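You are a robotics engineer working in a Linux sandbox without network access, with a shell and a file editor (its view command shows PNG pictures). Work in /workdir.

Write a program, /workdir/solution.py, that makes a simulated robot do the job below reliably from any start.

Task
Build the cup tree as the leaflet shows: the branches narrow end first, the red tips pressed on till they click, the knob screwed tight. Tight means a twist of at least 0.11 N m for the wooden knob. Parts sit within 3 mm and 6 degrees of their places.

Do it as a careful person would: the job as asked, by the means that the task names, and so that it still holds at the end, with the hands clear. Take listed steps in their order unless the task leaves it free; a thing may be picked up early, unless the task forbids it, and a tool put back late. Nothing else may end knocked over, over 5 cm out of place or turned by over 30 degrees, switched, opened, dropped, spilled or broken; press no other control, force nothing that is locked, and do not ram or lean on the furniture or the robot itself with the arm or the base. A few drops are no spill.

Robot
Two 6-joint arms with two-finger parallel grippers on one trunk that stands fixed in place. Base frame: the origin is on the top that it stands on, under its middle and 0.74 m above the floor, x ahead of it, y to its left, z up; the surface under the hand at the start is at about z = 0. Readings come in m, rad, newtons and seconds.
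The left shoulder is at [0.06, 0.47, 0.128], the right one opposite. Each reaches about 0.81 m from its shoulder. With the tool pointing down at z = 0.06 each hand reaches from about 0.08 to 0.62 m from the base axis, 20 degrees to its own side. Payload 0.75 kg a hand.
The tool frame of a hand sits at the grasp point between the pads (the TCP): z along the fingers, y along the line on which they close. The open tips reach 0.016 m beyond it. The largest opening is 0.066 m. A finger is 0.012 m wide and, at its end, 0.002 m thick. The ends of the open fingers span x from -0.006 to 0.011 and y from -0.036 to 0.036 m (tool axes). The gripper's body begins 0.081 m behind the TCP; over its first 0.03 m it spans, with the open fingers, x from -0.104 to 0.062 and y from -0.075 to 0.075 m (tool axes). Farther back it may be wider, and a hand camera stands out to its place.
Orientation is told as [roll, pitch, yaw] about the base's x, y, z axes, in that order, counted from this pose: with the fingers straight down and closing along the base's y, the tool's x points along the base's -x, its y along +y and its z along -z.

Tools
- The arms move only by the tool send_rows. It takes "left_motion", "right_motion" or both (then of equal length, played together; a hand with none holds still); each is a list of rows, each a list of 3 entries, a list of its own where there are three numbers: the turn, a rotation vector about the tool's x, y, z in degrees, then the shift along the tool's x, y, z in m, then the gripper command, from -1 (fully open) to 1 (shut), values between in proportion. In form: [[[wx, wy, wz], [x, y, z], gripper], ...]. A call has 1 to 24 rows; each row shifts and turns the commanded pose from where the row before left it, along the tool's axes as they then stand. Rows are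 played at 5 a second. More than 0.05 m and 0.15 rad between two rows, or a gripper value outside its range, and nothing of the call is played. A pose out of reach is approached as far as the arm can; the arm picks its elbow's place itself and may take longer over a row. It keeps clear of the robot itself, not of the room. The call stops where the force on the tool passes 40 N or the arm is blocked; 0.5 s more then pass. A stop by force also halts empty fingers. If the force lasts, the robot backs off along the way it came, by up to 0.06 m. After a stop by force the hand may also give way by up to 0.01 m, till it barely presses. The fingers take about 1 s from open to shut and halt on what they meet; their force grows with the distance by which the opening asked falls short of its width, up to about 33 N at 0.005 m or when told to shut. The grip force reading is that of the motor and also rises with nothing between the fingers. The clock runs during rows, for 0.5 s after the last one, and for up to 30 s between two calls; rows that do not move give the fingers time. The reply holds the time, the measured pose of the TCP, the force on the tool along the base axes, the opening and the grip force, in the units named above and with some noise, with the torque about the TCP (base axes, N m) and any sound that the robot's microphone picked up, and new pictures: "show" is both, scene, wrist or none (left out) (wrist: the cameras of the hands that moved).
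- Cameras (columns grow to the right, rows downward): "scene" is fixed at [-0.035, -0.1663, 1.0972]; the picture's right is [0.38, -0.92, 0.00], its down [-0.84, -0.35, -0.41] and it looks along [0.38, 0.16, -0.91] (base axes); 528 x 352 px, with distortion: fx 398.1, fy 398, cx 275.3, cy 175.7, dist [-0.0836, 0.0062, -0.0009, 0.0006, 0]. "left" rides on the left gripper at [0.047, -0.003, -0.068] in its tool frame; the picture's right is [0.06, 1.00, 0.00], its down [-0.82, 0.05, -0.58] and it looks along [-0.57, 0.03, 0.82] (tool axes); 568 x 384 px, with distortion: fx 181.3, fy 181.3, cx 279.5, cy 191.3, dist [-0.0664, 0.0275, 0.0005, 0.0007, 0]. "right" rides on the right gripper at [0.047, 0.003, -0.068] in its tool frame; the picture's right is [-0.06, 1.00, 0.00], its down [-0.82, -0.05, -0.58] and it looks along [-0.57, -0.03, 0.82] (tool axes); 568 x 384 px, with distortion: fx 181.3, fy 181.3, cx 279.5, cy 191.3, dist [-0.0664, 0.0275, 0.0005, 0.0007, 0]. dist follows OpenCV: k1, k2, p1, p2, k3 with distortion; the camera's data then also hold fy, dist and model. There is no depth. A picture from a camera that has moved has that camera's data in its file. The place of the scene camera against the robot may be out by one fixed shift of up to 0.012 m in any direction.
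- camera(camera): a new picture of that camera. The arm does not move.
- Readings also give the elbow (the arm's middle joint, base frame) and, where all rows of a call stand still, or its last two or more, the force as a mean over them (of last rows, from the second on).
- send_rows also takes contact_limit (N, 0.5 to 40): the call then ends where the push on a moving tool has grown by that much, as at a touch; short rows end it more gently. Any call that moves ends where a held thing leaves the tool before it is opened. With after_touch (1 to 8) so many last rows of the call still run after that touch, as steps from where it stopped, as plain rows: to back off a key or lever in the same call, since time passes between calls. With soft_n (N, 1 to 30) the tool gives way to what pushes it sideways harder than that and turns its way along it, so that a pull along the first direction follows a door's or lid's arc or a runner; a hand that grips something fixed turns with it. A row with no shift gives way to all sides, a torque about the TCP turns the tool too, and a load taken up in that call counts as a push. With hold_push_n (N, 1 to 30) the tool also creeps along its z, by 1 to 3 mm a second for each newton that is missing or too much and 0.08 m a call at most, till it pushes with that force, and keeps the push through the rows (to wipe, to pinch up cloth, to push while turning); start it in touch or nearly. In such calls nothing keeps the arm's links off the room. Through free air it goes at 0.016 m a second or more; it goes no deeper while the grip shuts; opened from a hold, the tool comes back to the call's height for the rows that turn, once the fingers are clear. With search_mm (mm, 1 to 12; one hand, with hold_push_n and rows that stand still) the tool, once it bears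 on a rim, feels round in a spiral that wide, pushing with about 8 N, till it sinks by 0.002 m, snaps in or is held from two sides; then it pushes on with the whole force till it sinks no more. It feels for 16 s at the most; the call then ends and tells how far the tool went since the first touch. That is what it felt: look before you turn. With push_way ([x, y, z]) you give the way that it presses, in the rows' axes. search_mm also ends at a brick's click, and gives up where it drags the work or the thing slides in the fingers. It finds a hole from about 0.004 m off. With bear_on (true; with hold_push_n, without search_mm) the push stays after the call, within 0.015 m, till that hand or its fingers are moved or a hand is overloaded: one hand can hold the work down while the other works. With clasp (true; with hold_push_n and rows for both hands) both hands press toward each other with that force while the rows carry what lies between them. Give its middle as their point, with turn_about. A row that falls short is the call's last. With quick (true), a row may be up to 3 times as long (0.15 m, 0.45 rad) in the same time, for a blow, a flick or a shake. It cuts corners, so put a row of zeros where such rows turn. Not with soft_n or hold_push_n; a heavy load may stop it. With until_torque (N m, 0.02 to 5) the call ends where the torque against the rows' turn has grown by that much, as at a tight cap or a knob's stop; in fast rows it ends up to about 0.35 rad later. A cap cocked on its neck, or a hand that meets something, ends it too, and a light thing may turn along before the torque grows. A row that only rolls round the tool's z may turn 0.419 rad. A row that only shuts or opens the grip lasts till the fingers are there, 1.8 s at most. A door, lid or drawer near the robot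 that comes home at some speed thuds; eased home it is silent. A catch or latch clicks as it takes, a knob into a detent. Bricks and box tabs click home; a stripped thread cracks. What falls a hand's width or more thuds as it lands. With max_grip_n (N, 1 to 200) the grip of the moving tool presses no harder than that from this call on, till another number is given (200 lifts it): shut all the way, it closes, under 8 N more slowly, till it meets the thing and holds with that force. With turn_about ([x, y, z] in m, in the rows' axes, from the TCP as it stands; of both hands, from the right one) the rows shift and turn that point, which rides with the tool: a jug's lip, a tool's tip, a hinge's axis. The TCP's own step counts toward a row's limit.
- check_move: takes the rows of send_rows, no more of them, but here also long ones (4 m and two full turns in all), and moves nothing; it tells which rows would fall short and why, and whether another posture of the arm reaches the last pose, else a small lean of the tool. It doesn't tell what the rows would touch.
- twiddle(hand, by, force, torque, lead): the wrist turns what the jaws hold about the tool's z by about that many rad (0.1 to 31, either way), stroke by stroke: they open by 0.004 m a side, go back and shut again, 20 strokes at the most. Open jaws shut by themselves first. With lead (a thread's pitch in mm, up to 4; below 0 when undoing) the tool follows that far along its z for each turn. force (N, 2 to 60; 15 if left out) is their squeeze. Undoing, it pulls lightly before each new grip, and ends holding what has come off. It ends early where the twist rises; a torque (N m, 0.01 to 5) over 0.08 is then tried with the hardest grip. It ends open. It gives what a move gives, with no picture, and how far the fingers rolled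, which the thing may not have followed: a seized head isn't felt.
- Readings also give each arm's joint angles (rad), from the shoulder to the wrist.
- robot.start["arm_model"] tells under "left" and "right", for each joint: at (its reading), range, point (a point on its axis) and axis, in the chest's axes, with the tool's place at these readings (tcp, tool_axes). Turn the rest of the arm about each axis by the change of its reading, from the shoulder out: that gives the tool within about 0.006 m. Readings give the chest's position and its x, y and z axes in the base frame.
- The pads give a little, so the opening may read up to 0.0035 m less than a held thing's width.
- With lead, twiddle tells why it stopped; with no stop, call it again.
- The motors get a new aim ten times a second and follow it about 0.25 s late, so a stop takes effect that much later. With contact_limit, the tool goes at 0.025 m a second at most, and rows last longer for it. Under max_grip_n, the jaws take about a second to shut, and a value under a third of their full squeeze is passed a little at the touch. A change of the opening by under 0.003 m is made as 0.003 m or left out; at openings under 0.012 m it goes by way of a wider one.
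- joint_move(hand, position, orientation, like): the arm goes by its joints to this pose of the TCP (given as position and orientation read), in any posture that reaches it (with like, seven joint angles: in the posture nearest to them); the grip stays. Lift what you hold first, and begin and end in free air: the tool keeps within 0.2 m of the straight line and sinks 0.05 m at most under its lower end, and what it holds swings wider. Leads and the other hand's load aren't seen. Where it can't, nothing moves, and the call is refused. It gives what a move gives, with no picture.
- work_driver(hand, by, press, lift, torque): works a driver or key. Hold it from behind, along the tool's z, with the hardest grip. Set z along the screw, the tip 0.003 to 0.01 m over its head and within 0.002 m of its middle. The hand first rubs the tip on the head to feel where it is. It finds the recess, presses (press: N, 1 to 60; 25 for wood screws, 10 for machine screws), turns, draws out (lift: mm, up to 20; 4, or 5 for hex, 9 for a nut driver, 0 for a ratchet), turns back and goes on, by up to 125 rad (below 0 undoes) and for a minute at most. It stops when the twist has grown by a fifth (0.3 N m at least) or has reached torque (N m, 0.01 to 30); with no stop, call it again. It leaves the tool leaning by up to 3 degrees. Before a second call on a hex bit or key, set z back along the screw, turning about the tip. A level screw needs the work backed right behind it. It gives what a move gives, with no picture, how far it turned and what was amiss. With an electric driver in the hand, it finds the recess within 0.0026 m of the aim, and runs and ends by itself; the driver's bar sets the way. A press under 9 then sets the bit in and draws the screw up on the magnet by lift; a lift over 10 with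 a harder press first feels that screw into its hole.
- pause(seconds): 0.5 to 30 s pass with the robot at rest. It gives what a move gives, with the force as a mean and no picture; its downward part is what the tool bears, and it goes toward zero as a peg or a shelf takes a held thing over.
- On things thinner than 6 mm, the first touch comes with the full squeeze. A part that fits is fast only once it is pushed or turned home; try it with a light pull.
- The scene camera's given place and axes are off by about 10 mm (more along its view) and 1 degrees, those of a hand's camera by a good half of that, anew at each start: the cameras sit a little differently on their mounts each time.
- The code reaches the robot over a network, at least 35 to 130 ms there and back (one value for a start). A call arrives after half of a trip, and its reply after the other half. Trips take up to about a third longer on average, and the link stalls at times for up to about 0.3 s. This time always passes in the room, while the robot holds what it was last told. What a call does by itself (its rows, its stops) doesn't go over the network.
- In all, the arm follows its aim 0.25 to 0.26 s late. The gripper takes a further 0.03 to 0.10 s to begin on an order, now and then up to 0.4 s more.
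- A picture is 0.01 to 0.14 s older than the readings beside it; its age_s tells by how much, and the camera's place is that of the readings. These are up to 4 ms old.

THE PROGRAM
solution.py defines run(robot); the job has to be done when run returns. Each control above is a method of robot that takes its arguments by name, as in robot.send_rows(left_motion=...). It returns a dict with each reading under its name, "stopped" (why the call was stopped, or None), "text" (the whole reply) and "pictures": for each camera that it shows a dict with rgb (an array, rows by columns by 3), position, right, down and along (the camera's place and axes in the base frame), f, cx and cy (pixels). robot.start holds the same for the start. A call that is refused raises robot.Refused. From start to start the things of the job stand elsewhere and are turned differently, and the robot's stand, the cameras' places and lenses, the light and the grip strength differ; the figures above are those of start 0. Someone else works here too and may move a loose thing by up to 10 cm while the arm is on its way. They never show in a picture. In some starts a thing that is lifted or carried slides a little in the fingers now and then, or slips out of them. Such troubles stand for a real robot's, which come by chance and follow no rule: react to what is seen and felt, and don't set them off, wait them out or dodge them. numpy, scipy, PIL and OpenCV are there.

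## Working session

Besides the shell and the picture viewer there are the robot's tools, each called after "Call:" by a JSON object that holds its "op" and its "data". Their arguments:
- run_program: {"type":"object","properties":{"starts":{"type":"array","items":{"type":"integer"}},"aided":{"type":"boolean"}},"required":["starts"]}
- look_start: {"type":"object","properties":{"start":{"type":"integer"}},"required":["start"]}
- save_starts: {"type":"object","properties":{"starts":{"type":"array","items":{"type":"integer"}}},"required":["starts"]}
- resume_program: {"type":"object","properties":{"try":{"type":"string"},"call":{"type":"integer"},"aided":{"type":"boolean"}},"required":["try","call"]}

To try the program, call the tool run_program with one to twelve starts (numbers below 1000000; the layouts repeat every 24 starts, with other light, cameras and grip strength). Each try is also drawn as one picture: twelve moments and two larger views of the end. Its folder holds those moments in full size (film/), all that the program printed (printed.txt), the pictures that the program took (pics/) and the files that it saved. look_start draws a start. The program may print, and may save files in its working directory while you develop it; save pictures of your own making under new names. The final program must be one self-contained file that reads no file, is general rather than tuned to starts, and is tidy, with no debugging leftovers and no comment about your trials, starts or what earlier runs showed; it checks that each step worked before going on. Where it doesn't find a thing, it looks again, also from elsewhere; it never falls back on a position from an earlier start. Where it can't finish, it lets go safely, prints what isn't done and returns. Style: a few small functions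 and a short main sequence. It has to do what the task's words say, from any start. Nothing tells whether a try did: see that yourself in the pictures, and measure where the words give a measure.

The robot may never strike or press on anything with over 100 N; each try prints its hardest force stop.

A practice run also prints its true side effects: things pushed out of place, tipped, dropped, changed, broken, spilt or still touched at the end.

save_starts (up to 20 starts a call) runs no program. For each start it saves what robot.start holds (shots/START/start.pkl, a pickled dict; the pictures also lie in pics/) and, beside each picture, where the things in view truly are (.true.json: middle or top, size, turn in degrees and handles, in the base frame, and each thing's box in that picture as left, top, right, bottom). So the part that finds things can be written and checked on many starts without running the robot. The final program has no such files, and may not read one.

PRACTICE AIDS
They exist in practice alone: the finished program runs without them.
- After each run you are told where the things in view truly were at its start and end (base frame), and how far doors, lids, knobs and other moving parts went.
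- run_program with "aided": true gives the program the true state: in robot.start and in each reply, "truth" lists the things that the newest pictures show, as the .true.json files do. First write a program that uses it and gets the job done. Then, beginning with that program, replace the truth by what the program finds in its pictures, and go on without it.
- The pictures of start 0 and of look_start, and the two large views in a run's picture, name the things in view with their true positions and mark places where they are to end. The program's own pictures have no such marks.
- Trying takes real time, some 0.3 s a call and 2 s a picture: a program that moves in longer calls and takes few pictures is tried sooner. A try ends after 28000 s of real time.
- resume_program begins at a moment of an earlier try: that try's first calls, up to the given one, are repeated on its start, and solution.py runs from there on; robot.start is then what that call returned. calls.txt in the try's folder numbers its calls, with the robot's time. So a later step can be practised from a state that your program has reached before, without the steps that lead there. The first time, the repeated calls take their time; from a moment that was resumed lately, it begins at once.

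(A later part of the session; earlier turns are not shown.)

```bash
cd /workdir && cat src/a_geom.py src/b_vision.py
```

```text
"""Build the cup tree: four branches, four red tips, then the wooden knob."""
import collections
import copy
import itertools
import re

import cv2
import numpy as np
from scipy.optimize import least_squares
from scipy.sparse.csgraph import dijkstra
from scipy.spatial.transform import Rotation

X, Y, Z = np.eye(3)
RNG = np.random.default_rng(0)


class Trouble(Exception):
    """A step did not go as planned."""


# ------------------------------------------------------------------ geometry

def unit(v):
    v = np.asarray(v, float)
    return v / np.maximum(np.linalg.norm(v, axis=-1, keepdims=True), 1e-12)


def norm(v):
    return float(np.linalg.norm(v))


def turn(w):
    return Rotation.from_rotvec(w).as_matrix()


def rotvec(R):
    return Rotation.from_matrix(R).as_rotvec()


def about(axis, angle):
    """Rotation about the x (0), y (1) or z (2) axis, for one angle or an array of them."""
    i, j = (axis + 1) % 3, (axis + 2) % 3
    R = np.zeros(np.shape(angle) + (3, 3))
    R[..., axis, axis] = 1
    R[..., i, i] = R[..., j, j] = np.cos(angle)
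    R[..., j, i] = np.sin(angle)
    R[..., i, j] = -R[..., j, i]
    return R


def swing(a, b):
    """The least rotation that takes direction a to direction b."""
    c = np.cross(a, b)
    return turn(unit(c) * np.arctan2(norm(c), a @ b))


def wrap(angle, period=2 * np.pi):
    return (angle + period / 2) % period - period / 2


def heading(angle):
    return np.array([np.cos(angle), np.sin(angle), 0.0])


def bearing(v):
    return np.arctan2(v[1], v[0])


class Pose:
    """A rigid placement; a @ b chains two, a @ points carries points."""

    def __init__(self, p=(0, 0, 0), R=np.eye(3)):
        self.p, self.R = np.array(p, float), np.array(R, float)

    def __matmul__(self, other):
        if isinstance(other, Pose):
            return Pose(self.R @ other.p + self.p, self.R @ other.R)
        return np.asarray(other, float) @ self.R.T + self.p

    def __add__(self, shift):
        return Pose(self.p + shift, self.R)

    @property
    def inv(self):
        return Pose(-self.p @ self.R, self.R.T)

    @property
    def z(self):
        return self.R[:, 2]

    @property
    def yaw(self):
        return bearing(self.R[:, 0])

    @property
    def upright(self):
        """The same place and yaw, flat on the table."""
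        return Pose(self.p * [1, 1, 0], about(2, self.yaw))

    def spun(self, angle):
        return Pose(self.p, self.R @ about(2, angle))

    def turned(self, R, pivot):
        return Pose(pivot + R @ (self.p - pivot), R @ self.R)

    def towards(self, other, share):
        w = rotvec(self.R.T @ other.R)
        return Pose(self.p + share * (other.p - self.p), self.R @ turn(share * w))

    def gap(self, other):
        return norm(other.p - self.p), norm(rotvec(self.R.T @ other.R))


# ---------------------------------------------------------------- kinematics

UPPER_ARM, UPPER_BEND, FOREARM, WRIST_TO_TCP = 0.3059, 0.196, 0.3, 0.1997
JOINT_LOW = np.array([-3.05, -1.81, 0.035, -3.05, -1.83, -3.05])
JOINT_HIGH = np.array([3.05, 1.22, 3.10, 3.05, 2.199, 3.05])
FLANGE = about(1, np.pi / 2)
FINGERS_DOWN = np.diag([-1.0, 1.0, -1.0])


class Linkage:
    """The six-joint arm on one side; the left one mirrors the right.
    `offsets` (of the joints) and `bias` (of the tool) tell how it differs from its readings."""

    def __init__(self, side):
        self.mirror = -1 if side == "left" else 1
        self.shoulder = np.array([0.06, -0.47 * self.mirror, 0.128])
        self.offsets, self.bias = np.zeros(6), Pose()

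    def links(self, postures):
        """Elbow, wrist, tool position and tool axes for one posture or an array of them."""
        q = (postures + self.offsets).T
        waist = about(2, self.mirror * q[0])
        elbow = self.shoulder + UPPER_ARM * (waist @ about(1, q[1] + UPPER_BEND))[..., 2]
        fore = waist @ about(1, q[1] + q[2] - np.pi / 2)
        wrist = elbow + FOREARM * fore[..., 0]
        R = fore @ about(0, self.mirror * q[3]) @ about(1, q[4]) @ about(0, self.mirror * q[5]) @ FLANGE
        return elbow, wrist, wrist + R @ (WRIST_TO_TCP * Z + self.bias.p), R @ self.bias.R

    def tool(self, q):
        return Pose(*self.links(q)[2:])

    def joints(self, pose):
        """Joint readings for a tool pose, or None beyond the arm's length."""
        pose = pose @ self.bias.inv
        w = pose.p - WRIST_TO_TCP * pose.z - self.shoulder
        out, span = np.hypot(w[0], w[1]), norm(w)
        if not 0.05 < span < UPPER_ARM + FOREARM - 1e-4:
            return None
        waist = np.arctan2(w[1], w[0])
        up = np.arctan2(out, w[2]) - np.arccos((UPPER_ARM ** 2 + span ** 2 - FOREARM ** 2) / (2 * UPPER_ARM * span))
        fore = np.arctan2(UPPER_ARM * np.cos(up) - w[2], out - UPPER_ARM * np.sin(up))
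        M = (about(2, waist) @ about(1, fore)).T @ pose.R @ FLANGE.T
        q = [self.mirror * waist, up - UPPER_BEND, fore + np.pi / 2 - up + UPPER_BEND,
             self.mirror * np.arctan2(M[1, 0], -M[2, 0]), np.arccos(np.clip(M[0, 0], -1, 1)),
             self.mirror * np.arctan2(M[0, 1], M[0, 2])]
        return q - self.offsets

    def torques(self, q, point, force):
        """The joint torques that put this force on a point that rides with the tool."""
        return np.array([(self.tool(q + 1e-5 * e) @ point - self.tool(q) @ point) @ force for e in np.eye(6)]) / 1e-5

    def ease(self, postures):
        """How far (about rad) the worst of these postures is from limits and singular postures."""
        if postures is None:
            return -1.0
        q = np.atleast_2d(postures)
        wrist = self.links(q)[1] - self.shoulder
        margins = [q - JOINT_LOW, JOINT_HIGH - q, q[:, 2] - 0.3, q[:, 4] - 0.25, 2.5 - abs(q[:, 3]),
                   5 * (np.hypot(*wrist.T[:2]) - 0.1), 10 * (0.604 - np.linalg.norm(wrist, axis=1))]
        return min(margin.min() for margin in margins)

    def through(self, poses):
        """Postures for a run of poses, or None if one is out of reach or the wrist would flip."""
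        postures = [self.joints(pose) for pose in poses]
        if any(q is None for q in postures) or abs(np.diff(postures, axis=0)).max(initial=0) > 1:
            return None
        return np.array(postures)


# ------------------------------------------------- pictures and edge fitting

class View:
    """A picture with its camera's pose; `blind` marks pixels to leave out."""

    def __init__(self, picture, pose):
        self.rgb = cv2.GaussianBlur(picture["rgb"].astype(np.float32), (0, 0), 0.5)
        self.pose = pose
        self.focus = np.array([picture["f"], picture.get("fy", picture["f"])])
        self.centre = np.array([picture["cx"], picture["cy"]])
        self.lens = np.array(picture.get("dist", np.zeros(5)), float)
        self.blind = np.zeros(self.rgb.shape[:2], np.uint8)

    def moved_to(self, pose):
        """The same picture with another camera pose."""
        other = copy.copy(self)
        other.pose = pose
        return other

    def _pixel(self, xy):
        k1, k2, p1, p2, k3 = self.lens[:5]
        x, y = xy[..., 0], xy[..., 1]
        r2 = np.minimum(x * x + y * y, 6.0)
        scale = 1 + r2 * (k1 + r2 * (k2 + r2 * k3))
        bent = np.stack([x * scale + 2 * p1 * x * y + p2 * (r2 + 2 * x * x),
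                         y * scale + 2 * p2 * x * y + p1 * (r2 + 2 * y * y)], -1)
        return bent * self.focus + self.centre

    def project(self, points):
        c = (np.asarray(points) - self.pose.p) @ self.pose.R
        return self._pixel(c[..., :2] / np.maximum(c[..., 2:], 1e-3))

    def ray(self, uv):
        xy = (np.asarray(uv, float) - self.centre) / self.focus
        for _ in range(20):
            xy = xy + 0.7 * (uv - self._pixel(xy)) / self.focus
        return unit(np.concatenate([xy, np.ones_like(xy[..., :1])], -1) @ self.pose.R.T)

    def at_height(self, uv, z):
        ray = self.ray(uv)
        return self.pose.p + ray * (z - self.pose.p[2]) / np.minimum(ray[..., 2:], -1e-3)

    def shows(self, uv):
        rows, columns = self.blind.shape
        u, v = np.round(np.clip(uv, -9, 9999)).astype(int).T
        inside = (u > 1) & (v > 1) & (u < columns - 2) & (v < rows - 2)
        return (inside & (self.blind[v * inside, u * inside] == 0)).T


def sample(image, uv):
    uv = uv.astype(np.float32)
    return cv2.remap(image, uv[..., 0], uv[..., 1], cv2.INTER_LINEAR, borderMode=cv2.BORDER_REPLICATE)


def beyond(excess):
    """Signed distance from a solid, given how far a point lies outside each pair of its faces."""
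    return np.sqrt((np.maximum(excess, 0) ** 2).sum(-1)) + np.minimum(excess.max(-1), 0)


class Block:
    """A box with its middle at `pose`."""

    def __init__(self, pose, size):
        self.pose, self.size = pose, np.array(size, float)

    def distance(self, points):
        return beyond(abs((points - self.pose.p) @ self.pose.R) - self.size / 2)


class Rod:
    """A solid cylinder from `start` to `end`. Its sides and the listed rings
    (place along it from 0 to 1, radius, shade) show as edges. A shade of +1 says
    that the outside is the brighter, 0 that it may be either."""

    def __init__(self, start, end, radius, shade=0, rings=(), step=0.003):
        self.start, self.end = np.array(start, float), np.array(end, float)
        self.radius, self.shade, self.rings, self.step = radius, shade, rings, step
        self.length, self.axis = norm(self.end - self.start), unit(self.end - self.start)

    def placed(self, pose):
        return Rod(pose @ self.start, pose @ self.end, self.radius, self.shade, self.rings, self.step)

    def distance(self, points):
        w = points - (self.start + self.end) / 2
        along = w @ self.axis
        across = np.sqrt(np.maximum((w * w).sum(-1) - along ** 2, 0))
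        return beyond(np.stack([abs(along) - self.length / 2, across - self.radius], -1))

    def edges(self, eye):
        """Rows of point, tangent, outward direction and shade, as seen from `eye`."""
        away = eye - self.start - self.axis * ((eye - self.start) @ self.axis)
        u = unit(away + 1e-9 * np.cross(self.axis, [0.6, 0.7, 0.2]))
        v = np.cross(self.axis, u)
        c = min(self.radius / max(norm(away), 1e-9), 1.0)
        n = int(self.length / self.step) if c < 1 else 0
        along = self.start + np.outer((np.arange(n) + 0.5) / max(n, 1), self.end - self.start)
        rows = [np.c_[along + self.radius * out, np.tile(np.r_[self.axis, out, self.shade], (n, 1))]
                for out in (c * u + s * np.sqrt(1 - c * c) * v for s in (1, -1))]
        for place, radius, shade in self.rings:
            n = int(np.clip(2800 * radius, 16, 90))
            t = np.arange(n)[:, None] * 2 * np.pi / n
            out = np.cos(t) * u + np.sin(t) * v
            middle = self.start + place * (self.end - self.start)
            rows.append(np.c_[middle + radius * out, np.cross(self.axis, out), out, np.full(n, shade)])
        return np.vstack(rows)

    def hides(self, points, eye, swell=-0.0003):
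        w, d = points - self.start, eye - points
        wa, da = w @ self.axis, d @ self.axis + 1e-12
        wp, dp = w - np.outer(wa, self.axis), d - np.outer(da, self.axis)
        a, b = (dp * dp).sum(1) + 1e-12, (wp * dp).sum(1)
        disc = b * b - a * ((wp * wp).sum(1) - (self.radius + swell) ** 2)
        root = np.sqrt(np.maximum(disc, 0))
        t0, t1 = (-swell - wa) / da, (self.length + swell - wa) / da
        enter = np.maximum(np.maximum((-b - root) / a, np.minimum(t0, t1)), 0)
        leave = np.minimum(np.minimum((-b + root) / a, np.maximum(t0, t1)), 1)
        return (disc > 0) & (leave > enter)


class Line:
    """A straight edge that hides nothing."""

    def __init__(self, start, end, outward, count, shade=1):
        t = np.linspace(0.08, 0.95, count)[:, None]
        self.rows = np.c_[start + t * (end - start), np.tile(np.r_[unit(end - start), outward, shade], (count, 1))]

    def edges(self, eye):
        return self.rows

    def hides(self, points, eye):
        return np.zeros(len(points), bool)


def outline(view, shape, pose, blockers=()):
    """The shape's visible edge points: place, pixel, outward normal in the picture, shade."""
    eye = pose.inv @ view.pose.p
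    rows = np.vstack([part.edges(eye) for part in shape])
    rows = rows[~np.any([part.hides(rows[:, :3], eye) for part in shape], 0)]
    points = pose @ rows[:, :3]
    uv = view.project(points)
    keep = view.shows(uv)
    for rod in blockers:
        keep &= ~rod.hides(points, view.pose.p, swell=0.0015)
    rows, points, uv = rows[keep], points[keep], uv[keep]
    normal = unit(view.project(points + 1e-4 * rows[:, 3:6] @ pose.R.T) - uv)[:, ::-1] * [1, -1]
    outward = view.project(points + 1e-4 * rows[:, 6:9] @ pose.R.T) - uv
    normal *= np.where((outward * normal).sum(1) < 0, -1, 1)[:, None]
    return points, uv, normal, rows[:, 9]


def contrast(view, uv, normal, shade, reach):
    """Edge strength (0 to 1) at half-pixel steps across each edge point."""
    across = np.arange(-reach - 1, reach + 1.01, 0.5)[None, :, None] * normal[:, None]
    tangent = normal[:, ::-1] * [-1, 1]
    line = sum(sample(view.rgb, (uv + s * tangent)[:, None] + across) for s in (-1, 0, 1)) / 3
    step = line[:, 4:] - line[:, :-4]
    level = cv2.blur(line.mean(2), (13, 1))[:, 2:-2] + 12
    strength = np.linalg.norm(step, axis=2) / level
    strength *= np.where(shade[:, None] * step.mean(2) < 0, 0.3, 1)
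    return strength / (strength + 0.25)


def freedom(shifts=(), turns=()):
    """The motions a fit may use, each given as one standard deviation."""
    return np.array([np.r_[s, 0, 0, 0] for s in shifts] + [np.r_[0, 0, 0, t] for t in turns]).T


class Fit:
    """Moves a guessed pose until the edges of a shape lie on edges of pictures.
    `sights` lists (view, shape, blockers); `free` comes from freedom()."""

    def __init__(self, sights, guess, pivot, free, search=(12, 5)):
        self.sights, self.guess, self.pivot, self.free = sights, guess, np.array(pivot, float), free
        self.x = np.zeros(free.shape[1])
        self.match, self.count = 0.0, 0
        for k, reach in enumerate(search):
            self._search(reach, reach / search[0])
        for blur in (1.8, 1.3, 1.0, 0.8, 0.7):
            self._refine(blur)
        self.pose = self._pose(self.x)

    def _pose(self, x):
        twist = self.free @ x
        return self.guess.turned(turn(twist[3:]), self.pivot) + twist[:3]

    def _measure(self, reach):
        pose = self._pose(self.x)
        pivot = self.pivot + (self.free @ self.x)[:3]
        slopes, strengths = [np.zeros((0, len(self.x)))], [np.zeros((0, 4 * reach + 1))]
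        for view, shape, blockers in self.sights:
            points, uv, normal, shade = outline(view, shape, pose, blockers)
            if len(points):
                moves = [t[:3] + np.cross(t[3:], points - pivot) for t in self.free.T]
                slopes.append(np.stack([((view.project(points + 0.01 * m) - uv) * normal).sum(1) * 100 for m in moves], 1))
                strengths.append(contrast(view, uv, normal, shade, reach))
        return np.vstack(slopes), np.vstack(strengths)

    def _search(self, reach, width):
        slope, strength = self._measure(reach)
        if len(slope) < 8:
            return
        strength = cv2.GaussianBlur(strength, (0, 0), sigmaX=reach / 5, sigmaY=0.01)
        strength[:, [0, -1]] = strength.mean(1, keepdims=True)
        tries = np.vstack([0 * self.x, RNG.normal(size=(500 * len(self.x), len(self.x))) * 1.2 * width])
        for _ in range(5):
            at = np.clip(np.round(2 * (tries @ slope.T + reach)).astype(int), 0, 4 * reach)
            score = 2 * strength[np.arange(len(slope)), at].sum(1) - 0.5 * ((tries + self.x) ** 2).sum(1)
            best = tries[np.argsort(-score)[:30]]
            mix = RNG.normal(size=(600, len(best))) / np.sqrt(len(best))
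            tries = np.vstack([best, best[RNG.integers(10, size=600)] + 0.7 * mix @ (best - best.mean(0))])
        self.x = self.x + best[0]

    def _refine(self, blur):
        slope, strength = self._measure(4)
        before, here, after = strength[:, :-2], strength[:, 1:-1], strength[:, 2:]
        peak = (here >= before) & (here > after)
        at = np.arange(-3.5, 3.6, 0.5) + peak * 0.25 * (before - after) / np.minimum(before - 2 * here + after, -1e-9)
        weight = peak * here ** 2 * np.exp(-0.5 * (at / blur) ** 2)
        total = weight.sum(1)
        offset, trust = (weight * at).sum(1) / (total + 1e-9), total / (total + 0.08)
        normal = slope.T @ (slope * trust[:, None]) + np.eye(len(self.x))
        self.x = self.x + np.linalg.solve(normal, slope.T @ (trust * offset) - self.x)
        self.spread = self.free @ np.linalg.inv(normal) @ self.free.T
        self.count, self.match = len(trust), trust.sum() / max(len(trust), 1)
```

```bash
cd /workdir && cat src/c_parts.py src/d_find.py
```

```text
# ----------------------------------------------------------------- the parts

BASE_RADIUS, POST_TOP, STUD_TOP = 0.065, 0.2, 0.211
SLANT = np.radians(44.5)
STAND_MIDDLE = 0.1 * Z


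def socket(k):
    """The mouth of socket k in the stand's frame: z points out of it, x up towards the post."""
    R = about(2, k * np.pi / 2) @ about(1, SLANT) @ about(2, np.pi)
    return Pose(0.0315 * heading(k * np.pi / 2) + (0.1559 if k % 2 else 0.1008) * Z, R)


SOCKETS = [socket(k) for k in range(4)]
ROUND_STAND = [Rod(0 * Z, 0.0065 * Z, BASE_RADIUS, rings=[(0, 0.0653, 1), (1, 0.0657, 0)], step=1),
               Rod(0.0065 * Z, 0.0195 * Z, 0.015, rings=[(1, 0.015, 0)], step=0.006),
               Rod(0.02 * Z, POST_TOP * Z, 0.011, rings=[(1, 0.0107, 0)], step=0.004),
               Rod(POST_TOP * Z, STUD_TOP * Z, 0.0037, rings=[(1, 0.0037, 0)])]
ROUND_STAND += [Rod(z * Z, (z + 0.0292) * Z, 0.013, 1, [(0, 0.013, 0), (1, 0.013, 0)]) for z in (0.0556, 0.1114)]
STAND = ROUND_STAND + [Rod(s.p - 0.04 * s.z, s.p, 0.0083, 1, [(1, 0.0083, 0), (1, 0.0052, 1)], 0.002) for s in SOCKETS]

# A part's frame sits in the end that goes on first, with z towards its other end.
# The pads take it at `grasp`, or at `waist` if it has toppled; `width` is what the fingers then read.
Kind = collections.namedtuple("Kind", "name length radius grasp waist width shape")
BRANCH = Kind("branch", 0.09, 0.0062, 0.074, 0.078, 0.0114, [
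    Rod(0 * Z, 0.022 * Z, 0.0051, rings=[(0, 0.0051, 0)], step=0.002),
    Rod(0.026 * Z, 0.09 * Z, 0.0063, rings=[(1, 0.0061, 0), (1, 0.0053, 1)])])
TIP = Kind("red tip", 0.019, 0.009, 0.0155, 0.009, 0.0168, [
    Rod(0 * Z, 0.017 * Z, 0.0091, rings=[(0, 0.0091, 0), (0, 0.0067, 1), (1, 0.0091, 0)], step=0.0012),
    Rod(0.017 * Z, 0.019 * Z, 0.003, step=1)])
KNOB = Kind("knob", 0.035, 0.017, 0.028, 0.024, 0.0322, [
    Rod(0 * Z, 0.013 * Z, 0.012, rings=[(0, 0.0118, 0), (0, 0.004, 1)], step=0.002),
    Rod(0.018 * Z, 0.031 * Z, 0.0168, rings=[(0, 0.0168, 0), (1, 0.0166, 0)], step=0.002),
    Rod(0.031 * Z, 0.035 * Z, 0.012, step=1)])
LYING, ON_RIMS, UPSIDE_DOWN = np.radians([90, 75, 180])
SOCKET_DEPTH, TIP_DEPTH, DROOP = 0.022, 0.0115, 0.07
BRANCH_END = Pose(BRANCH.length * Z)

# The parts in their places, in the stand's frame. A branch droops by the play it has in its socket.
BRANCH_SEATS = [s @ Pose(-SOCKET_DEPTH / 2 * Z, about(1, -DROOP)) @ Pose(-SOCKET_DEPTH / 2 * Z) for s in SOCKETS]
TIP_SEATS = [seat @ BRANCH_END @ Pose(-TIP_DEPTH * Z) for seat in BRANCH_SEATS]
KNOB_STARTED, KNOB_SEAT = Pose((STUD_TOP - 0.004) * Z), Pose(POST_TOP * Z)

HOLDER_SIZE = np.array([0.182, 0.048, 0.024])
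SLOT_DEPTH = 0.018
SLOTS = [Pose([x, 0, HOLDER_SIZE[2] - SLOT_DEPTH]) for x in (-0.069, -0.023, 0.023, 0.069)]
LEAFLET = Pose(R=about(1, np.radians(20))) @ Pose([0.02, 0, 0.142])
LEAFLET_SIZE = np.array([0.04, 0.42, 0.284])


def placed(shape, pose):
    return [rod.placed(pose) for rod in shape]


def resting(kind, point, yaw=0.0, tilt=0.0):
    """The pose of a part that rests at this point of the table, tilted like this from standing."""
    pose = Pose(point * [1, 1, 0], about(2, yaw) @ about(1, tilt)) @ Pose(-kind.length / 2 * Z)
    return pose + max(rod.radius * np.sin(tilt) - min(rod.start[2], rod.end[2]) for rod in placed(kind.shape, pose)) * Z


class Part:
    """A branch, tip or knob. Its pose is in the frame of what bears it: the table, a hand or the stand.
    It is `doubtful` if it may have toppled since it was last seen from close by."""

    def __init__(self, kind, pose, doubtful=False):
        self.kind, self.pose, self.doubtful = kind, pose, doubtful

    @property
    def standing(self):
        return self.pose.z[2] > 0.7

    @property
    def rods(self):
        return placed(self.kind.shape, self.pose)

    @property
    def middle(self):
        return self.pose @ (self.kind.length / 2 * Z)

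    @property
    def spheres(self):
        length, radius = self.kind.length, self.kind.radius
        return [np.r_[self.pose @ (z * Z), radius] for z in np.linspace(radius, length - radius, int(length / radius / 1.5))]


# Per finger: corners of its tip (camera side first), then a point far back on the edge from each.
FINGER_POINTS = {-1: np.array([[8.9, 0.55, 17.7], [-0.75, -0.05, 16.2], [15.2, 15.6, -15], [-19.9, 5.3, -35]]) / 1000,
                 1: np.array([[9.15, 0.5, 17.35], [-0.55, -0.15, 15.95], [15.95, 13.8, -15], [-18.6, 4.9, -35]]) / 1000}
PAD = np.array([0.0035, 0, 0.006])


def finger_points(side, opening):
    return (FINGER_POINTS[side] + Y * opening / 2) * [1, side, 1]


def finger_shape(opening):
    lines = []
    for side in (-1, 1):
        near, far, near_back, far_back = finger_points(side, opening)
        lines += [Line(near, near_back, X + side * Y, 16), Line(near, far, Z - side * Y, 6),
                  Line(far, far_back, -X - side * Y, 16)]
    return lines


def blank_fingers(view):
    """Mark the pixels that the fingers cover."""
    rows, columns = view.blind.shape
    for side, border in ((-1, 0), (1, columns)):
        near, far, near_back, far_back = view.project(view.tool @ finger_points(side, view.opening))
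        low = far + (far_back - far) * (rows - far[1]) / max(far_back[1] - far[1], 1)
        corners = [near, far, low, (border, rows), (border, near_back[1] - 12), near_back]
        cv2.fillPoly(view.blind, [np.round(corners).astype(np.int32)], 1)
    view.blind = cv2.dilate(view.blind, np.ones((5, 5), np.uint8))


# The robot's own camera pole and the feet of its arms.
ROBOT = [Block(Pose([-0.15, 0, 0.6]), [0.36, 0.07, 1.2]), Rod(0 * Z, 0.06 * Z, 0.05)]
ROBOT += [Rod([0.06, y, 0], [0.06, y, z], radius) for y in (-0.47, 0.47) for z, radius in ((0.025, 0.105), (0.16, 0.06))]


# ------------------------------------------------------------ finding things

class Chart:
    """A square patch of the table, as pictures show it from above."""

    def __init__(self, middle, half, cell):
        steps = np.arange(-half, half + cell / 2, cell)
        self.cell = cell
        self.points = np.stack(np.meshgrid(middle[0] + steps, middle[1] + steps, [0.0]), -1)[:, :, 0]

    def lay(self, view, image, height):
        """An image of this view laid on the plane at this height; NaN where the view doesn't show it."""
        points = self.points + height * Z
        uv = view.project(points)
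        seen = view.shows(uv) & (unit(view.pose.p - points)[..., 2] > 0.35)
        return np.where(seen[..., None], sample(image, uv), np.nan)

    def colours(self, views, height):
        """The median tint of each cell, which keeps only what lies at about this height."""
        laid = np.sort([self.lay(view, tint(view), height) for view in views], 0)
        count = np.isfinite(laid).sum(0, keepdims=True)
        return (np.take_along_axis(laid, (count - 1) // 2, 0) + np.take_along_axis(laid, count // 2, 0))[0] / 2

    def match(self, image, inside, around, yaw=0.0):
        """At each cell, the image's mean inside one shape less its mean in the rest of another."""
        steps = self.cell * np.arange(-int(0.23 / self.cell), int(0.23 / self.cell) + 1)
        offsets = np.stack(np.meshgrid(steps, steps, [0.0]), -1)[:, :, 0] @ about(2, yaw)
        inner, outer = (np.clip(0.5 - shape.distance(offsets) / self.cell, 0, 1) for shape in (inside, around))
        outer *= 1 - inner
        return cv2.filter2D(np.nan_to_num(image), -1, inner / inner.sum() - outer / outer.sum())

    def find(self, image, inside, around, least, apart, yaws=(0.0,)):
        """The poses on the table where the match is best, best first and some way apart."""
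        scores = np.array([self.match(image, inside, around, yaw) for yaw in yaws])
        found = []
        while scores.max() > least and len(found) < 8:
            k, row, column = np.unravel_index(np.argmax(scores), scores.shape)
            found.append(Pose(self.points[row, column], about(2, yaws[k])))
            found[-1].score = scores.max()  #D
            scores[:, np.linalg.norm(self.points - found[-1].p, axis=2) < apart] = least
        return found


ANY_YAW = np.diag([0, 0, 0, 0, 0, 9.0])
WORK_AREA = Chart((0.25, 0.15), 0.3, 0.005)
TABLE = Chart((0.3, -0.05), 0.65, 0.003)


def tint(view):
    """Log colours against those of the table, which takes out the light's colour and strength."""
    colours = np.log(view.rgb + 4)
    table = WORK_AREA.lay(view, colours, 0).reshape(-1, 3)
    return colours - np.nanmedian(table if np.isfinite(table).any() else colours[view.blind == 0], 0)


def redness(colours):
    red, green, blue = np.moveaxis(colours, -1, 0)
    return np.clip((red - green - 2 * np.maximum(green - blue - 0.1, 0)) / 0.7, 0, 1)


def woodiness(colours):
    red, green, blue = np.moveaxis(colours, -1, 0)
    return np.clip(np.min([red - green, green - blue, 0.54 - (red - green)], 0) / 0.22, 0, 1)


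def steeliness(colours):
    return np.clip((colours[..., 2] - colours[..., 1]) / 0.13, 0, 1)


def darkness(colours):
    return np.clip(-colours[..., 1] / 0.6, 0, 1)


def whiteness(colours):
    red, green, blue = np.moveaxis(colours, -1, 0)
    return np.clip((blue + 3 * (blue - green)) / 0.7, 0, 1)


def disc(radius):
    return Rod(-Z, Z, radius)


def bar(length, width, x=0.0):
    return Block(Pose(x * X), [length, width, 1])


def spot_stand(views, chart):
    """The stand's rough place, from pictures whose poses may be some degrees off."""
    size = int(0.05 / chart.cell) | 1
    total = 0
    for view in views:
        score = chart.match(darkness(chart.colours([view], 0.005)), disc(BASE_RADIUS), disc(BASE_RADIUS + 0.02))
        total = total + cv2.blur(cv2.dilate(np.maximum(score - 0.2, 0), np.ones((size, size))), (size, size))
    total[np.min([thing.distance(chart.points) for thing in ROBOT], 0) < 0.05] = 0
    return Pose(chart.points[np.unravel_index(np.argmax(total), total.shape)]) if total.max() > 0.15 else None


def spot_tips(views, chart):
    return chart.find(redness(chart.colours(views, 0.012)), disc(0.009), disc(0.022), 0.45, 0.016)


def spot_knobs(views, chart):
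    return chart.find(woodiness(chart.colours(views, 0.024)), disc(0.016), disc(0.034), 0.53, 0.04)


def spot_bars(views, chart, steel_before=0):
    """Poses at the middle of what may be lying branches, with x along them."""
    new = np.maximum(steeliness(chart.colours(views, 0.008)) - steel_before, 0)
    return chart.find(new, bar(0.09, 0.012), bar(0.12, 0.042), 0.15, 0.06, np.radians(np.arange(0, 180, 5)))


def spot_holders(views, chart):
    return chart.find(woodiness(chart.colours(views, 0.022)), bar(0.182, 0.048), bar(0.21, 0.076), 0.5, 0.1,
                      np.radians(np.arange(-90, 90, 3)))


def spot_leaflets(views, chart):
    """Poses of the leaflets that stand on the table: the middle of the front edge, x pointing behind."""
    white = np.nan_to_num(whiteness(chart.colours(views, 0)), nan=0.3)
    return chart.find(white, bar(0.018, 0.42, 0.009), bar(0.036, 0.47), 0.48, 0.2, np.radians(np.arange(-40, 41, 2)))


def support(views, shape, pose, blockers=()):
    """How strongly the pictures show edges along the shape's outline, from 0 to 1."""
    strengths = [np.zeros(1)]
    for view in views:
        _, uv, normal, shade = outline(view, shape, pose, blockers)
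        if len(uv):
            strengths.append(contrast(view, uv, normal, shade, 1).max(1))
    return np.concatenate(strengths).mean()


def best_yaw(views, shape, pose, yaws):
    """The upright pose, turned by one of these angles, that the pictures support best."""
    return pose.spun(max(yaws, key=lambda yaw: support(views, shape, pose.spun(yaw)) - 0.003 * abs(yaw)))


def calibrate(hand, views, rough):
    """Correct the hand's arm and these views of its camera by the stand in them. Returns the stand's pose."""
    hand.calibrate_camera(views[::3])
    for view in views:
        view.pose = view.tool @ hand.camera
    stand = None
    for shape in (ROUND_STAND, ROUND_STAND, STAND):
        sightings = []
        for view in views:
            guess = stand or spot_stand([view], Chart(rough.p, 0.14, 0.005))
            if guess is None:
                continue
            shift, tilt = (0.004, 0.015) if stand else (0.01, 0.04)
            free = freedom(shift * np.eye(3), [tilt * X, tilt * Y, 0.05 * Z])
            fit = Fit([(view, shape, ())], guess, guess @ STAND_MIDDLE, free, search=(10, 4) if stand else (24, 10, 5))
            if fit.match > 0.5 and fit.count > 60:
                sightings.append((view.q, view.tool.inv @ fit.pose, fit.spread + (shape is not STAND) * ANY_YAW))
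        if len(sightings) < 4:
            raise Trouble("the stand does not show in enough pictures")
        stand = hand.calibrate_arm(sightings, stand or rough)
        for view in views:
            view.tool = hand.arm.tool(view.q)
            view.pose = view.tool @ hand.camera
        if shape is not STAND:
            stand = best_yaw(views, STAND[-4:], stand, np.radians(np.arange(0, 180, 4)))
    hand.calibrated = True
    dbg('calibrated', len(sightings), mm(hand.arm.offsets, 0), mm(stand.p), deg(stand.yaw))  #D
    return stand
```

```bash
cd /workdir && cat src/e_hand.py src/f_plan.py
```

```text
# ------------------------------------------------------------------ the hand

FULL_OPENING = 0.066
ARM_ERRORS = np.repeat([0.006, 0.035, 0.002, 0.006], 3)
ARM_NOISE = np.diag(np.repeat([0.0005, 0.003], 3) ** 2)
JOINT_STIFFNESS = np.array([200, 200, 200, 40, 20, 20])
SHAKE, SWINGS = np.array([1, 1, -1, 1, 1, -1]), np.repeat([1.25, -1.15, 1, -0.8], 2)


def picture_pose(picture):
    axes = np.c_[picture["right"], picture["down"], picture["along"]]
    return Pose(picture["position"], Rotation.from_matrix(axes).as_matrix())


def straight(start, goal, step=0.02):
    """Poses on the straight way from start to goal, both included."""
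    shift, angle = start.gap(goal)
    n = max(1, int(np.ceil(max(shift / step, angle / 0.1))))
    return [start.towards(goal, k / n) for k in range(n + 1)]


class Hand:
    """One arm with its gripper and camera. `aim` is the posture it was last told, `q` the one it reads.
    A joint rests `sag` short of its aim, give or take the `band` within which its friction holds it."""

    def __init__(self, robot, side):
        self.robot, self.side = robot, side
        self.motors, self.arm = Linkage(side), Linkage(side)
        self.part, self.heard, self.calibrated = None, [], False
        self.read(robot.start)
        self.forget_aim()
        self.camera = self.pose.inv @ picture_pose(robot.start["pictures"][side])
        self.grip = float(1 - 2 * min(self.opening / FULL_OPENING, 1))

    @property
    def pose(self):
        return self.arm.tool(self.q)

    @property
    def aimed(self):
        return self.arm.tool(self.aim)

    @property
    def band(self):
        reach = norm((self.arm.links(self.q)[1] - self.arm.shoulder)[:2])
        return np.array([2.3, 4 + 24 * reach, 8.3, 3, 3.3, 3.8]) / 1000

    def read(self, reply):
        self.reply = reply
        self.q = np.delete(reply[self.side + "_joint angles"], 2)
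        self.force = np.array(reply[self.side + "_force"])
        self.opening = reply[self.side + "_grip_width"]
        self.heard += re.findall(r"\w+", str(reply.get("heard") or ""))
        return reply

    def forget_aim(self):
        self.aim, self.sag = self.q.copy(), np.zeros(6)

    def play(self, postures, touching=False, **options):
        """Send one row for each posture. False if the arm stopped or fell short."""
        for first in range(0, len(postures), 24):
            batch, before = postures[first:first + 24], self.q
            poses = [self.motors.tool(q) for q in [self.aim, *batch]]
            steps = [a.inv @ b for a, b in zip(poses, poses[1:])]
            rows = [[np.degrees(rotvec(step.R)).tolist(), step.p.tolist(), self.grip] for step in steps]
            reply = self.read(self.robot.send_rows(**{self.side + "_motion": rows}, **options))
            self.aim = batch[-1]
            if self.part and self.opening < self.part.kind.width - 0.004:
                self.forget_aim()
                name, self.part = self.part.kind.name, None
                raise Trouble("the %s slipped out of the fingers" % name)
            if reply["stopped"] or "out of reach" in reply["text"]:
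                self.forget_aim()
                return False
            if not touching:
                moved, lag, band = self.q - before, self.aim - self.q, self.band
                trust = np.interp(abs(moved), [0.0015, 0.003, 0.03], [0, 0.5, 1])
                self.sag = np.clip(self.sag + trust * (lag - band * np.sign(moved) - self.sag), lag - band, lag + band)
        return True

    def follow(self, corners, **options):
        """Go through these postures, along straight lines in joint space."""
        postures = []
        for a, b in zip([self.aim] + list(corners), corners):
            for n in itertools.count(1):
                line = np.linspace(a, b, n + 1)
                poses = [self.motors.tool(q) for q in line]
                if (np.max([p.gap(q) for p, q in zip(poses, poses[1:])], 0) < [0.04, 0.135]).all():
                    break
            postures += list(line[1:])
        return self.play(postures, **options)

    def slide(self, goal, step=0.02, **options):
        """Move the commanded pose straight to the goal."""
        postures = self.arm.through(straight(self.aimed, goal, step))
        if self.arm.ease(postures) < -0.06:
            raise Trouble("the %s hand cannot go that way" % self.side)
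        return self.play(postures[1:], **options)

    def shift(self, by, step=0.02, **options):
        return self.slide(self.aimed + by, step, **options)

    def roll(self, to, step, **options):
        """Turn only the wrist's last joint."""
        count = int(np.ceil(abs(to - self.aim[5]) / step - 1e-6))
        return self.play([np.r_[self.aim[:5], q] for q in np.linspace(self.aim[5], to, count + 1)[1:]], **options)

    def posture_for(self, goal):
        posture = self.arm.joints(goal)
        if posture is None:
            raise Trouble("the %s hand cannot reach that far" % self.side)
        return posture

    def steer(self, goal, step=0.015, **options):
        """Move the measured pose straight to the goal, allowing for the joints' sag and friction."""
        wanted = self.posture_for(goal)
        way = np.where(abs(wanted - self.q) > 0.0011, np.sign(wanted - self.q), 0)
        return self.slide(self.arm.tool(wanted + self.sag + self.band * way), step, **options)

    def loosely(self, postures, **options):
        """Play these postures with the joints shaken loose, so that the hand yields to what it touches."""
        shares = np.resize(SWINGS, len(postures)) * (np.arange(len(postures)) < len(postures) - 1)
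        return self.follow(postures + self.sag + np.outer(shares, self.band * SHAKE), touching=True, **options)

    def nudge(self, goal, lead=0.0):
        """A small step in touch with something; the aim may lead it, to push."""
        return self.loosely(np.tile(self.posture_for(goal) + lead, (len(SWINGS) + 1, 1)))

    def give(self, point, force):
        """How far the aim has to lead the posture for this force at a point that rides with the tool."""
        return self.arm.torques(self.q, point, force) / JOINT_STIFFNESS

    def creep(self, goal, way, point):
        """Nudge along a way through the last bit of free air, learning where the loosened joints come to rest."""
        self.settle(goal + -0.006 * way, point, 0.0015, 3)
        for gap in (0.004, 0.002, 0, 0, 0, 0):
            self.nudge(goal + -gap * way)
            short = (goal @ point - self.pose @ point) @ way
            target = goal + -(gap or short) * way
            if gap == 0 and norm(self.pose @ point - target @ point) < 0.0008:
                break
            self.sag = self.sag + 0.7 * (self.posture_for(target) - self.q)

    def feed(self, start, way, most, patience, gone=0.0):
        """Nudge on along a way from the start, until the hand has gone this far or trails its aim by more
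        than `patience`. Returns how far it has gone."""
        asked = gone
        while gone < most and asked - gone < patience:
            asked += 0.003 if patience - (asked - gone) > 0.0045 else 0.002
            going = self.nudge(start + asked * way)
            gone = (self.pose @ PAD - start @ PAD) @ way
            dbg('  feed', mm(asked), mm(gone), mm((self.pose @ self.part.pose.p - start @ self.part.pose.p) @ (start.R @ self.part.pose.R)) if self.part else '', np.round(self.force @ start.R, 1))  #D
            if not going:
                break
        return gone

    def settle(self, goal, point=PAD, within=0.0008, tries=6):
        """Steer until a point that rides with the tool is where the goal puts it."""
        for _ in range(tries):
            if norm(self.pose @ point - goal @ point) < within and self.pose.gap(goal)[1] < 0.012:
                break
            if not self.steer(goal):
                raise Trouble("the %s hand was stopped" % self.side)

    def set_opening(self, width, **options):
        self.grip = float(np.clip(1 - 2 * width / FULL_OPENING, -1, 1))
        self.play([self.aim], **options)

    def look(self):
        """A new picture from the hand's camera."""
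        picture = self.robot.camera(camera=self.side)["pictures"][self.side]
        view = View(picture, self.pose @ self.camera)
        view.tool, view.q, view.opening = self.pose, self.q, self.opening
        blank_fingers(view)
        return view

    def look_past(self):
        """A new picture, with the held part left out."""
        view = self.look()
        for *middle, radius in self.part.spheres if self.part else ():
            size = 1.5 * view.focus[0] * radius / norm(self.camera.inv @ middle)
            cv2.circle(view.blind, np.round(view.project(view.tool @ middle)).astype(int).tolist(), int(size) + 3, 1, -1)
        return view

    def calibrate_camera(self, views):
        """Find the camera's true place on the hand from the fingers in its pictures."""
        sights = []
        for view in views:
            local = view.moved_to(self.camera)
            local.blind = 0 * view.blind
            sights.append((local, finger_shape(view.opening), ()))
        free = freedom((self.camera.R * [0.0035, 0.0035, 0.007]).T, 0.006 * np.eye(3))
        fit = Fit(sights, Pose(), self.camera.p, free, search=(45, 18, 7))
        if fit.match > 0.55:
            self.camera = fit.pose.inv @ self.camera
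        return fit

    def calibrate_arm(self, sightings, stand):
        """Fit the arm's errors to sightings of the stand: (posture, stand in the tool's frame, spread).
        Returns the stand's pose."""
        def errors(x):
            e = x[:12] * ARM_ERRORS
            self.arm.offsets, self.arm.bias = e[:6], Pose(e[6:9], turn(e[9:]))
            upright = Pose(stand.p + 0.03 * np.r_[x[12:14], 0], stand.R @ about(2, 0.2 * x[14]))
            rows = [x]
            for q, seen, spread in sightings:
                found = self.arm.tool(q) @ seen
                miss = np.r_[found @ STAND_MIDDLE - upright @ STAND_MIDDLE, rotvec(found.R @ upright.R.T)]
                rows.append(np.linalg.solve(np.linalg.cholesky(spread + ARM_NOISE), miss))
            return np.concatenate(rows), upright
        return errors(least_squares(lambda x: errors(x)[0], np.zeros(15), loss="soft_l1", f_scale=2).x)[1]


# ------------------------------------------------------------- finding a way

# Spheres (x, y, z, radius) that cover the gripper's body with a little to spare, and those of one finger.
BODY_SPHERES = np.array(
    [(x, y, -0.103, 0.029) for x in (-0.035, 0, 0.036) for y in (-0.053, -0.018, 0.018, 0.053)]
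    + [(x, y, z, 0.032) for x in (-0.08, -0.055) for y in (-0.02, 0, 0.02) for z in (-0.106, -0.135, -0.16)]
    + [(0.045, 0, -0.085, 0.025), (0, 0, -0.145, 0.058), (0, 0, -0.2, 0.052)])
FINGER_SPHERES = np.array([(0.0015, 0.002, 0.013, 0.004), (0.0065, 0.002, 0.013, 0.004), (0.003, 0.004, 0.005, 0.007),
                           (0.002, 0.005, -0.005, 0.01), (0, 0.007, -0.018, 0.014), (-0.002, 0.01, -0.037, 0.02),
                           (-0.002, 0.012, -0.06, 0.026)])
JOINT_WEIGHT = np.array([0.45, 0.45, 0.35, 0.16, 0.2, 0.1])
ROOM = 0.022


class Space:
    """The room that one arm has among obstacles, with this opening and what the hand holds."""

    def __init__(self, arm, obstacles, opening, carried=()):
        self.arm, self.obstacles = arm, obstacles
        fingers = [(FINGER_SPHERES + [0, opening / 2, 0, 0]) * [1, side, 1, 1] for side in (-1, 1)]
        self.spheres = np.vstack([BODY_SPHERES, *fingers, *carried])

    def clearance(self, postures):
        """The least distance to the table or an obstacle for each posture."""
        elbow, wrist, p, R = self.arm.links(np.atleast_2d(postures))
        links = [elbow + (wrist - elbow) * t for t in np.arange(0, 0.95, 0.1)]
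        centres = np.concatenate([p[:, None] + self.spheres[:, :3] @ R.transpose(0, 2, 1), np.stack(links, 1)], 1)
        radii = np.r_[self.spheres[:, 3], [0.053] * len(links)]
        gaps = [centres[..., 2]] + [thing.distance(centres) for thing in self.obstacles]
        return (np.min(gaps, 0) - radii).min(1)

    def room(self, poses):
        """Postures for a run of poses and the least clearance on it; -1 where the arm is not at ease."""
        postures = self.arm.through(poses)
        return postures, self.clearance(postures).min() if self.arm.ease(postures) > 0.04 else -1

    def route(self, start, goal):
        """The corners of a short clear way between two postures."""
        ends = np.array([start, goal])
        slack = np.minimum(self.clearance(ends) - 0.002, ROOM)

        def clear(a, b):
            line = np.linspace(a, b, 2 + int(norm((b - a) * JOINT_WEIGHT) / 0.01))
            from_ends = np.linalg.norm((line[:, None] - ends) * JOINT_WEIGHT, axis=2)
            needed = np.minimum((slack + 0.15 * from_ends).min(1), ROOM)
            return self.arm.ease(line) > min(self.arm.ease(ends), 0.03) - 0.02 and (self.clearance(line) > needed).all()

        if clear(start, goal):
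            return [goal]
        for spread in (0.25, 0.5, 0.8) * 3:
            nodes = np.vstack([ends, self._waypoints(ends, spread)])
            length = np.linalg.norm((nodes[:, None] - nodes) * JOINT_WEIGHT, axis=2) + 0.02
            checked = set()
            for _ in range(150):
                way, before = [1], dijkstra(length, indices=0, return_predecessors=True)[1]
                while way[0] > 0:
                    way.insert(0, before[way[0]])
                if way[0] < 0:
                    break
                for i, j in zip(way, way[1:]):
                    if (i, j) not in checked and not clear(nodes[i], nodes[j]):
                        length[i, j] = length[j, i] = 0
                        break
                    checked.add((i, j))
                else:
                    return list(nodes[way[1:]])
        raise Trouble("no clear way for the arm")

    def _waypoints(self, ends, spread):
        backed = [self.arm.joints(pose + far * unit(way)) for pose in map(self.arm.tool, ends)
                  for way in (Z, -pose.z, *RNG.normal(0.5 * Z, 1, (3, 3))) for far in (0.03, 0.07, 0.13)]
        raised = [np.r_[end[0], end[1] - up, end[2] - bend, end[3:]] for end in ends for up in (0.2, 0.45) for bend in (0, 0.3)]
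        between = ends[0] + RNG.random((80, 1)) * (ends[1] - ends[0]) + spread * RNG.normal(size=(80, 6))
        nodes = np.array([q for q in raised + backed + list(between) if self.arm.ease(q) > 0.03] + [ends[0]])
        return nodes[self.clearance(nodes) > ROOM / 2][:65]


def viewpoint(hand, target, distance, side, tilt, roll=0.0):
    """A tool pose whose camera has the target in the part of its picture that the fingers leave free."""
    R = about(2, side) @ about(1, tilt + np.pi) @ about(2, roll - np.pi / 2)
    return Pose(target - distance * R[:, 2], R @ about(0, -0.4)) @ hand.camera.inv


def vantages(hand, space, target, distance, most_tilt=0.9):
    """Postures with a view of the target from about this distance, those from right above first."""
    tries = RNG.uniform([0.9 * distance, -np.pi, 0, -0.3], [1.25 * distance, np.pi, most_tilt, 0.3], (1500, 4))
    postures = [hand.arm.joints(viewpoint(hand, target, *t)) for t in tries[np.argsort(tries[:, 2])]]
    postures = np.array([q for q in postures if hand.arm.ease(q) > 0.1]).reshape(-1, 6)
    return postures[space.clearance(postures) > ROOM] if len(postures) else postures


Way = collections.namedtuple("Way", "merit spin tool postures roomy")


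def best_way(space, target, hold, offsets, spins, liking=lambda tool, q: 0):
    """The best spin about the target's axis with which a tool that holds a part like this can bring it to
    each of these offsets from the target; None if there is none."""
    ways = []
    for spin in spins:
        tool = target.spun(spin) @ hold.inv
        postures, room = space.room([tool + offset for offset in offsets])
        if room > 0:
            ease = space.arm.ease(postures)
            merit = 100 * min(room, 0.012) + 4 * min(ease, 0.3) + liking(tool, postures[-1])
            ways.append(Way(merit, spin, tool, postures, room > 0.005 and ease > 0.15))
    return max(ways, key=lambda way: way.merit, default=None)
```

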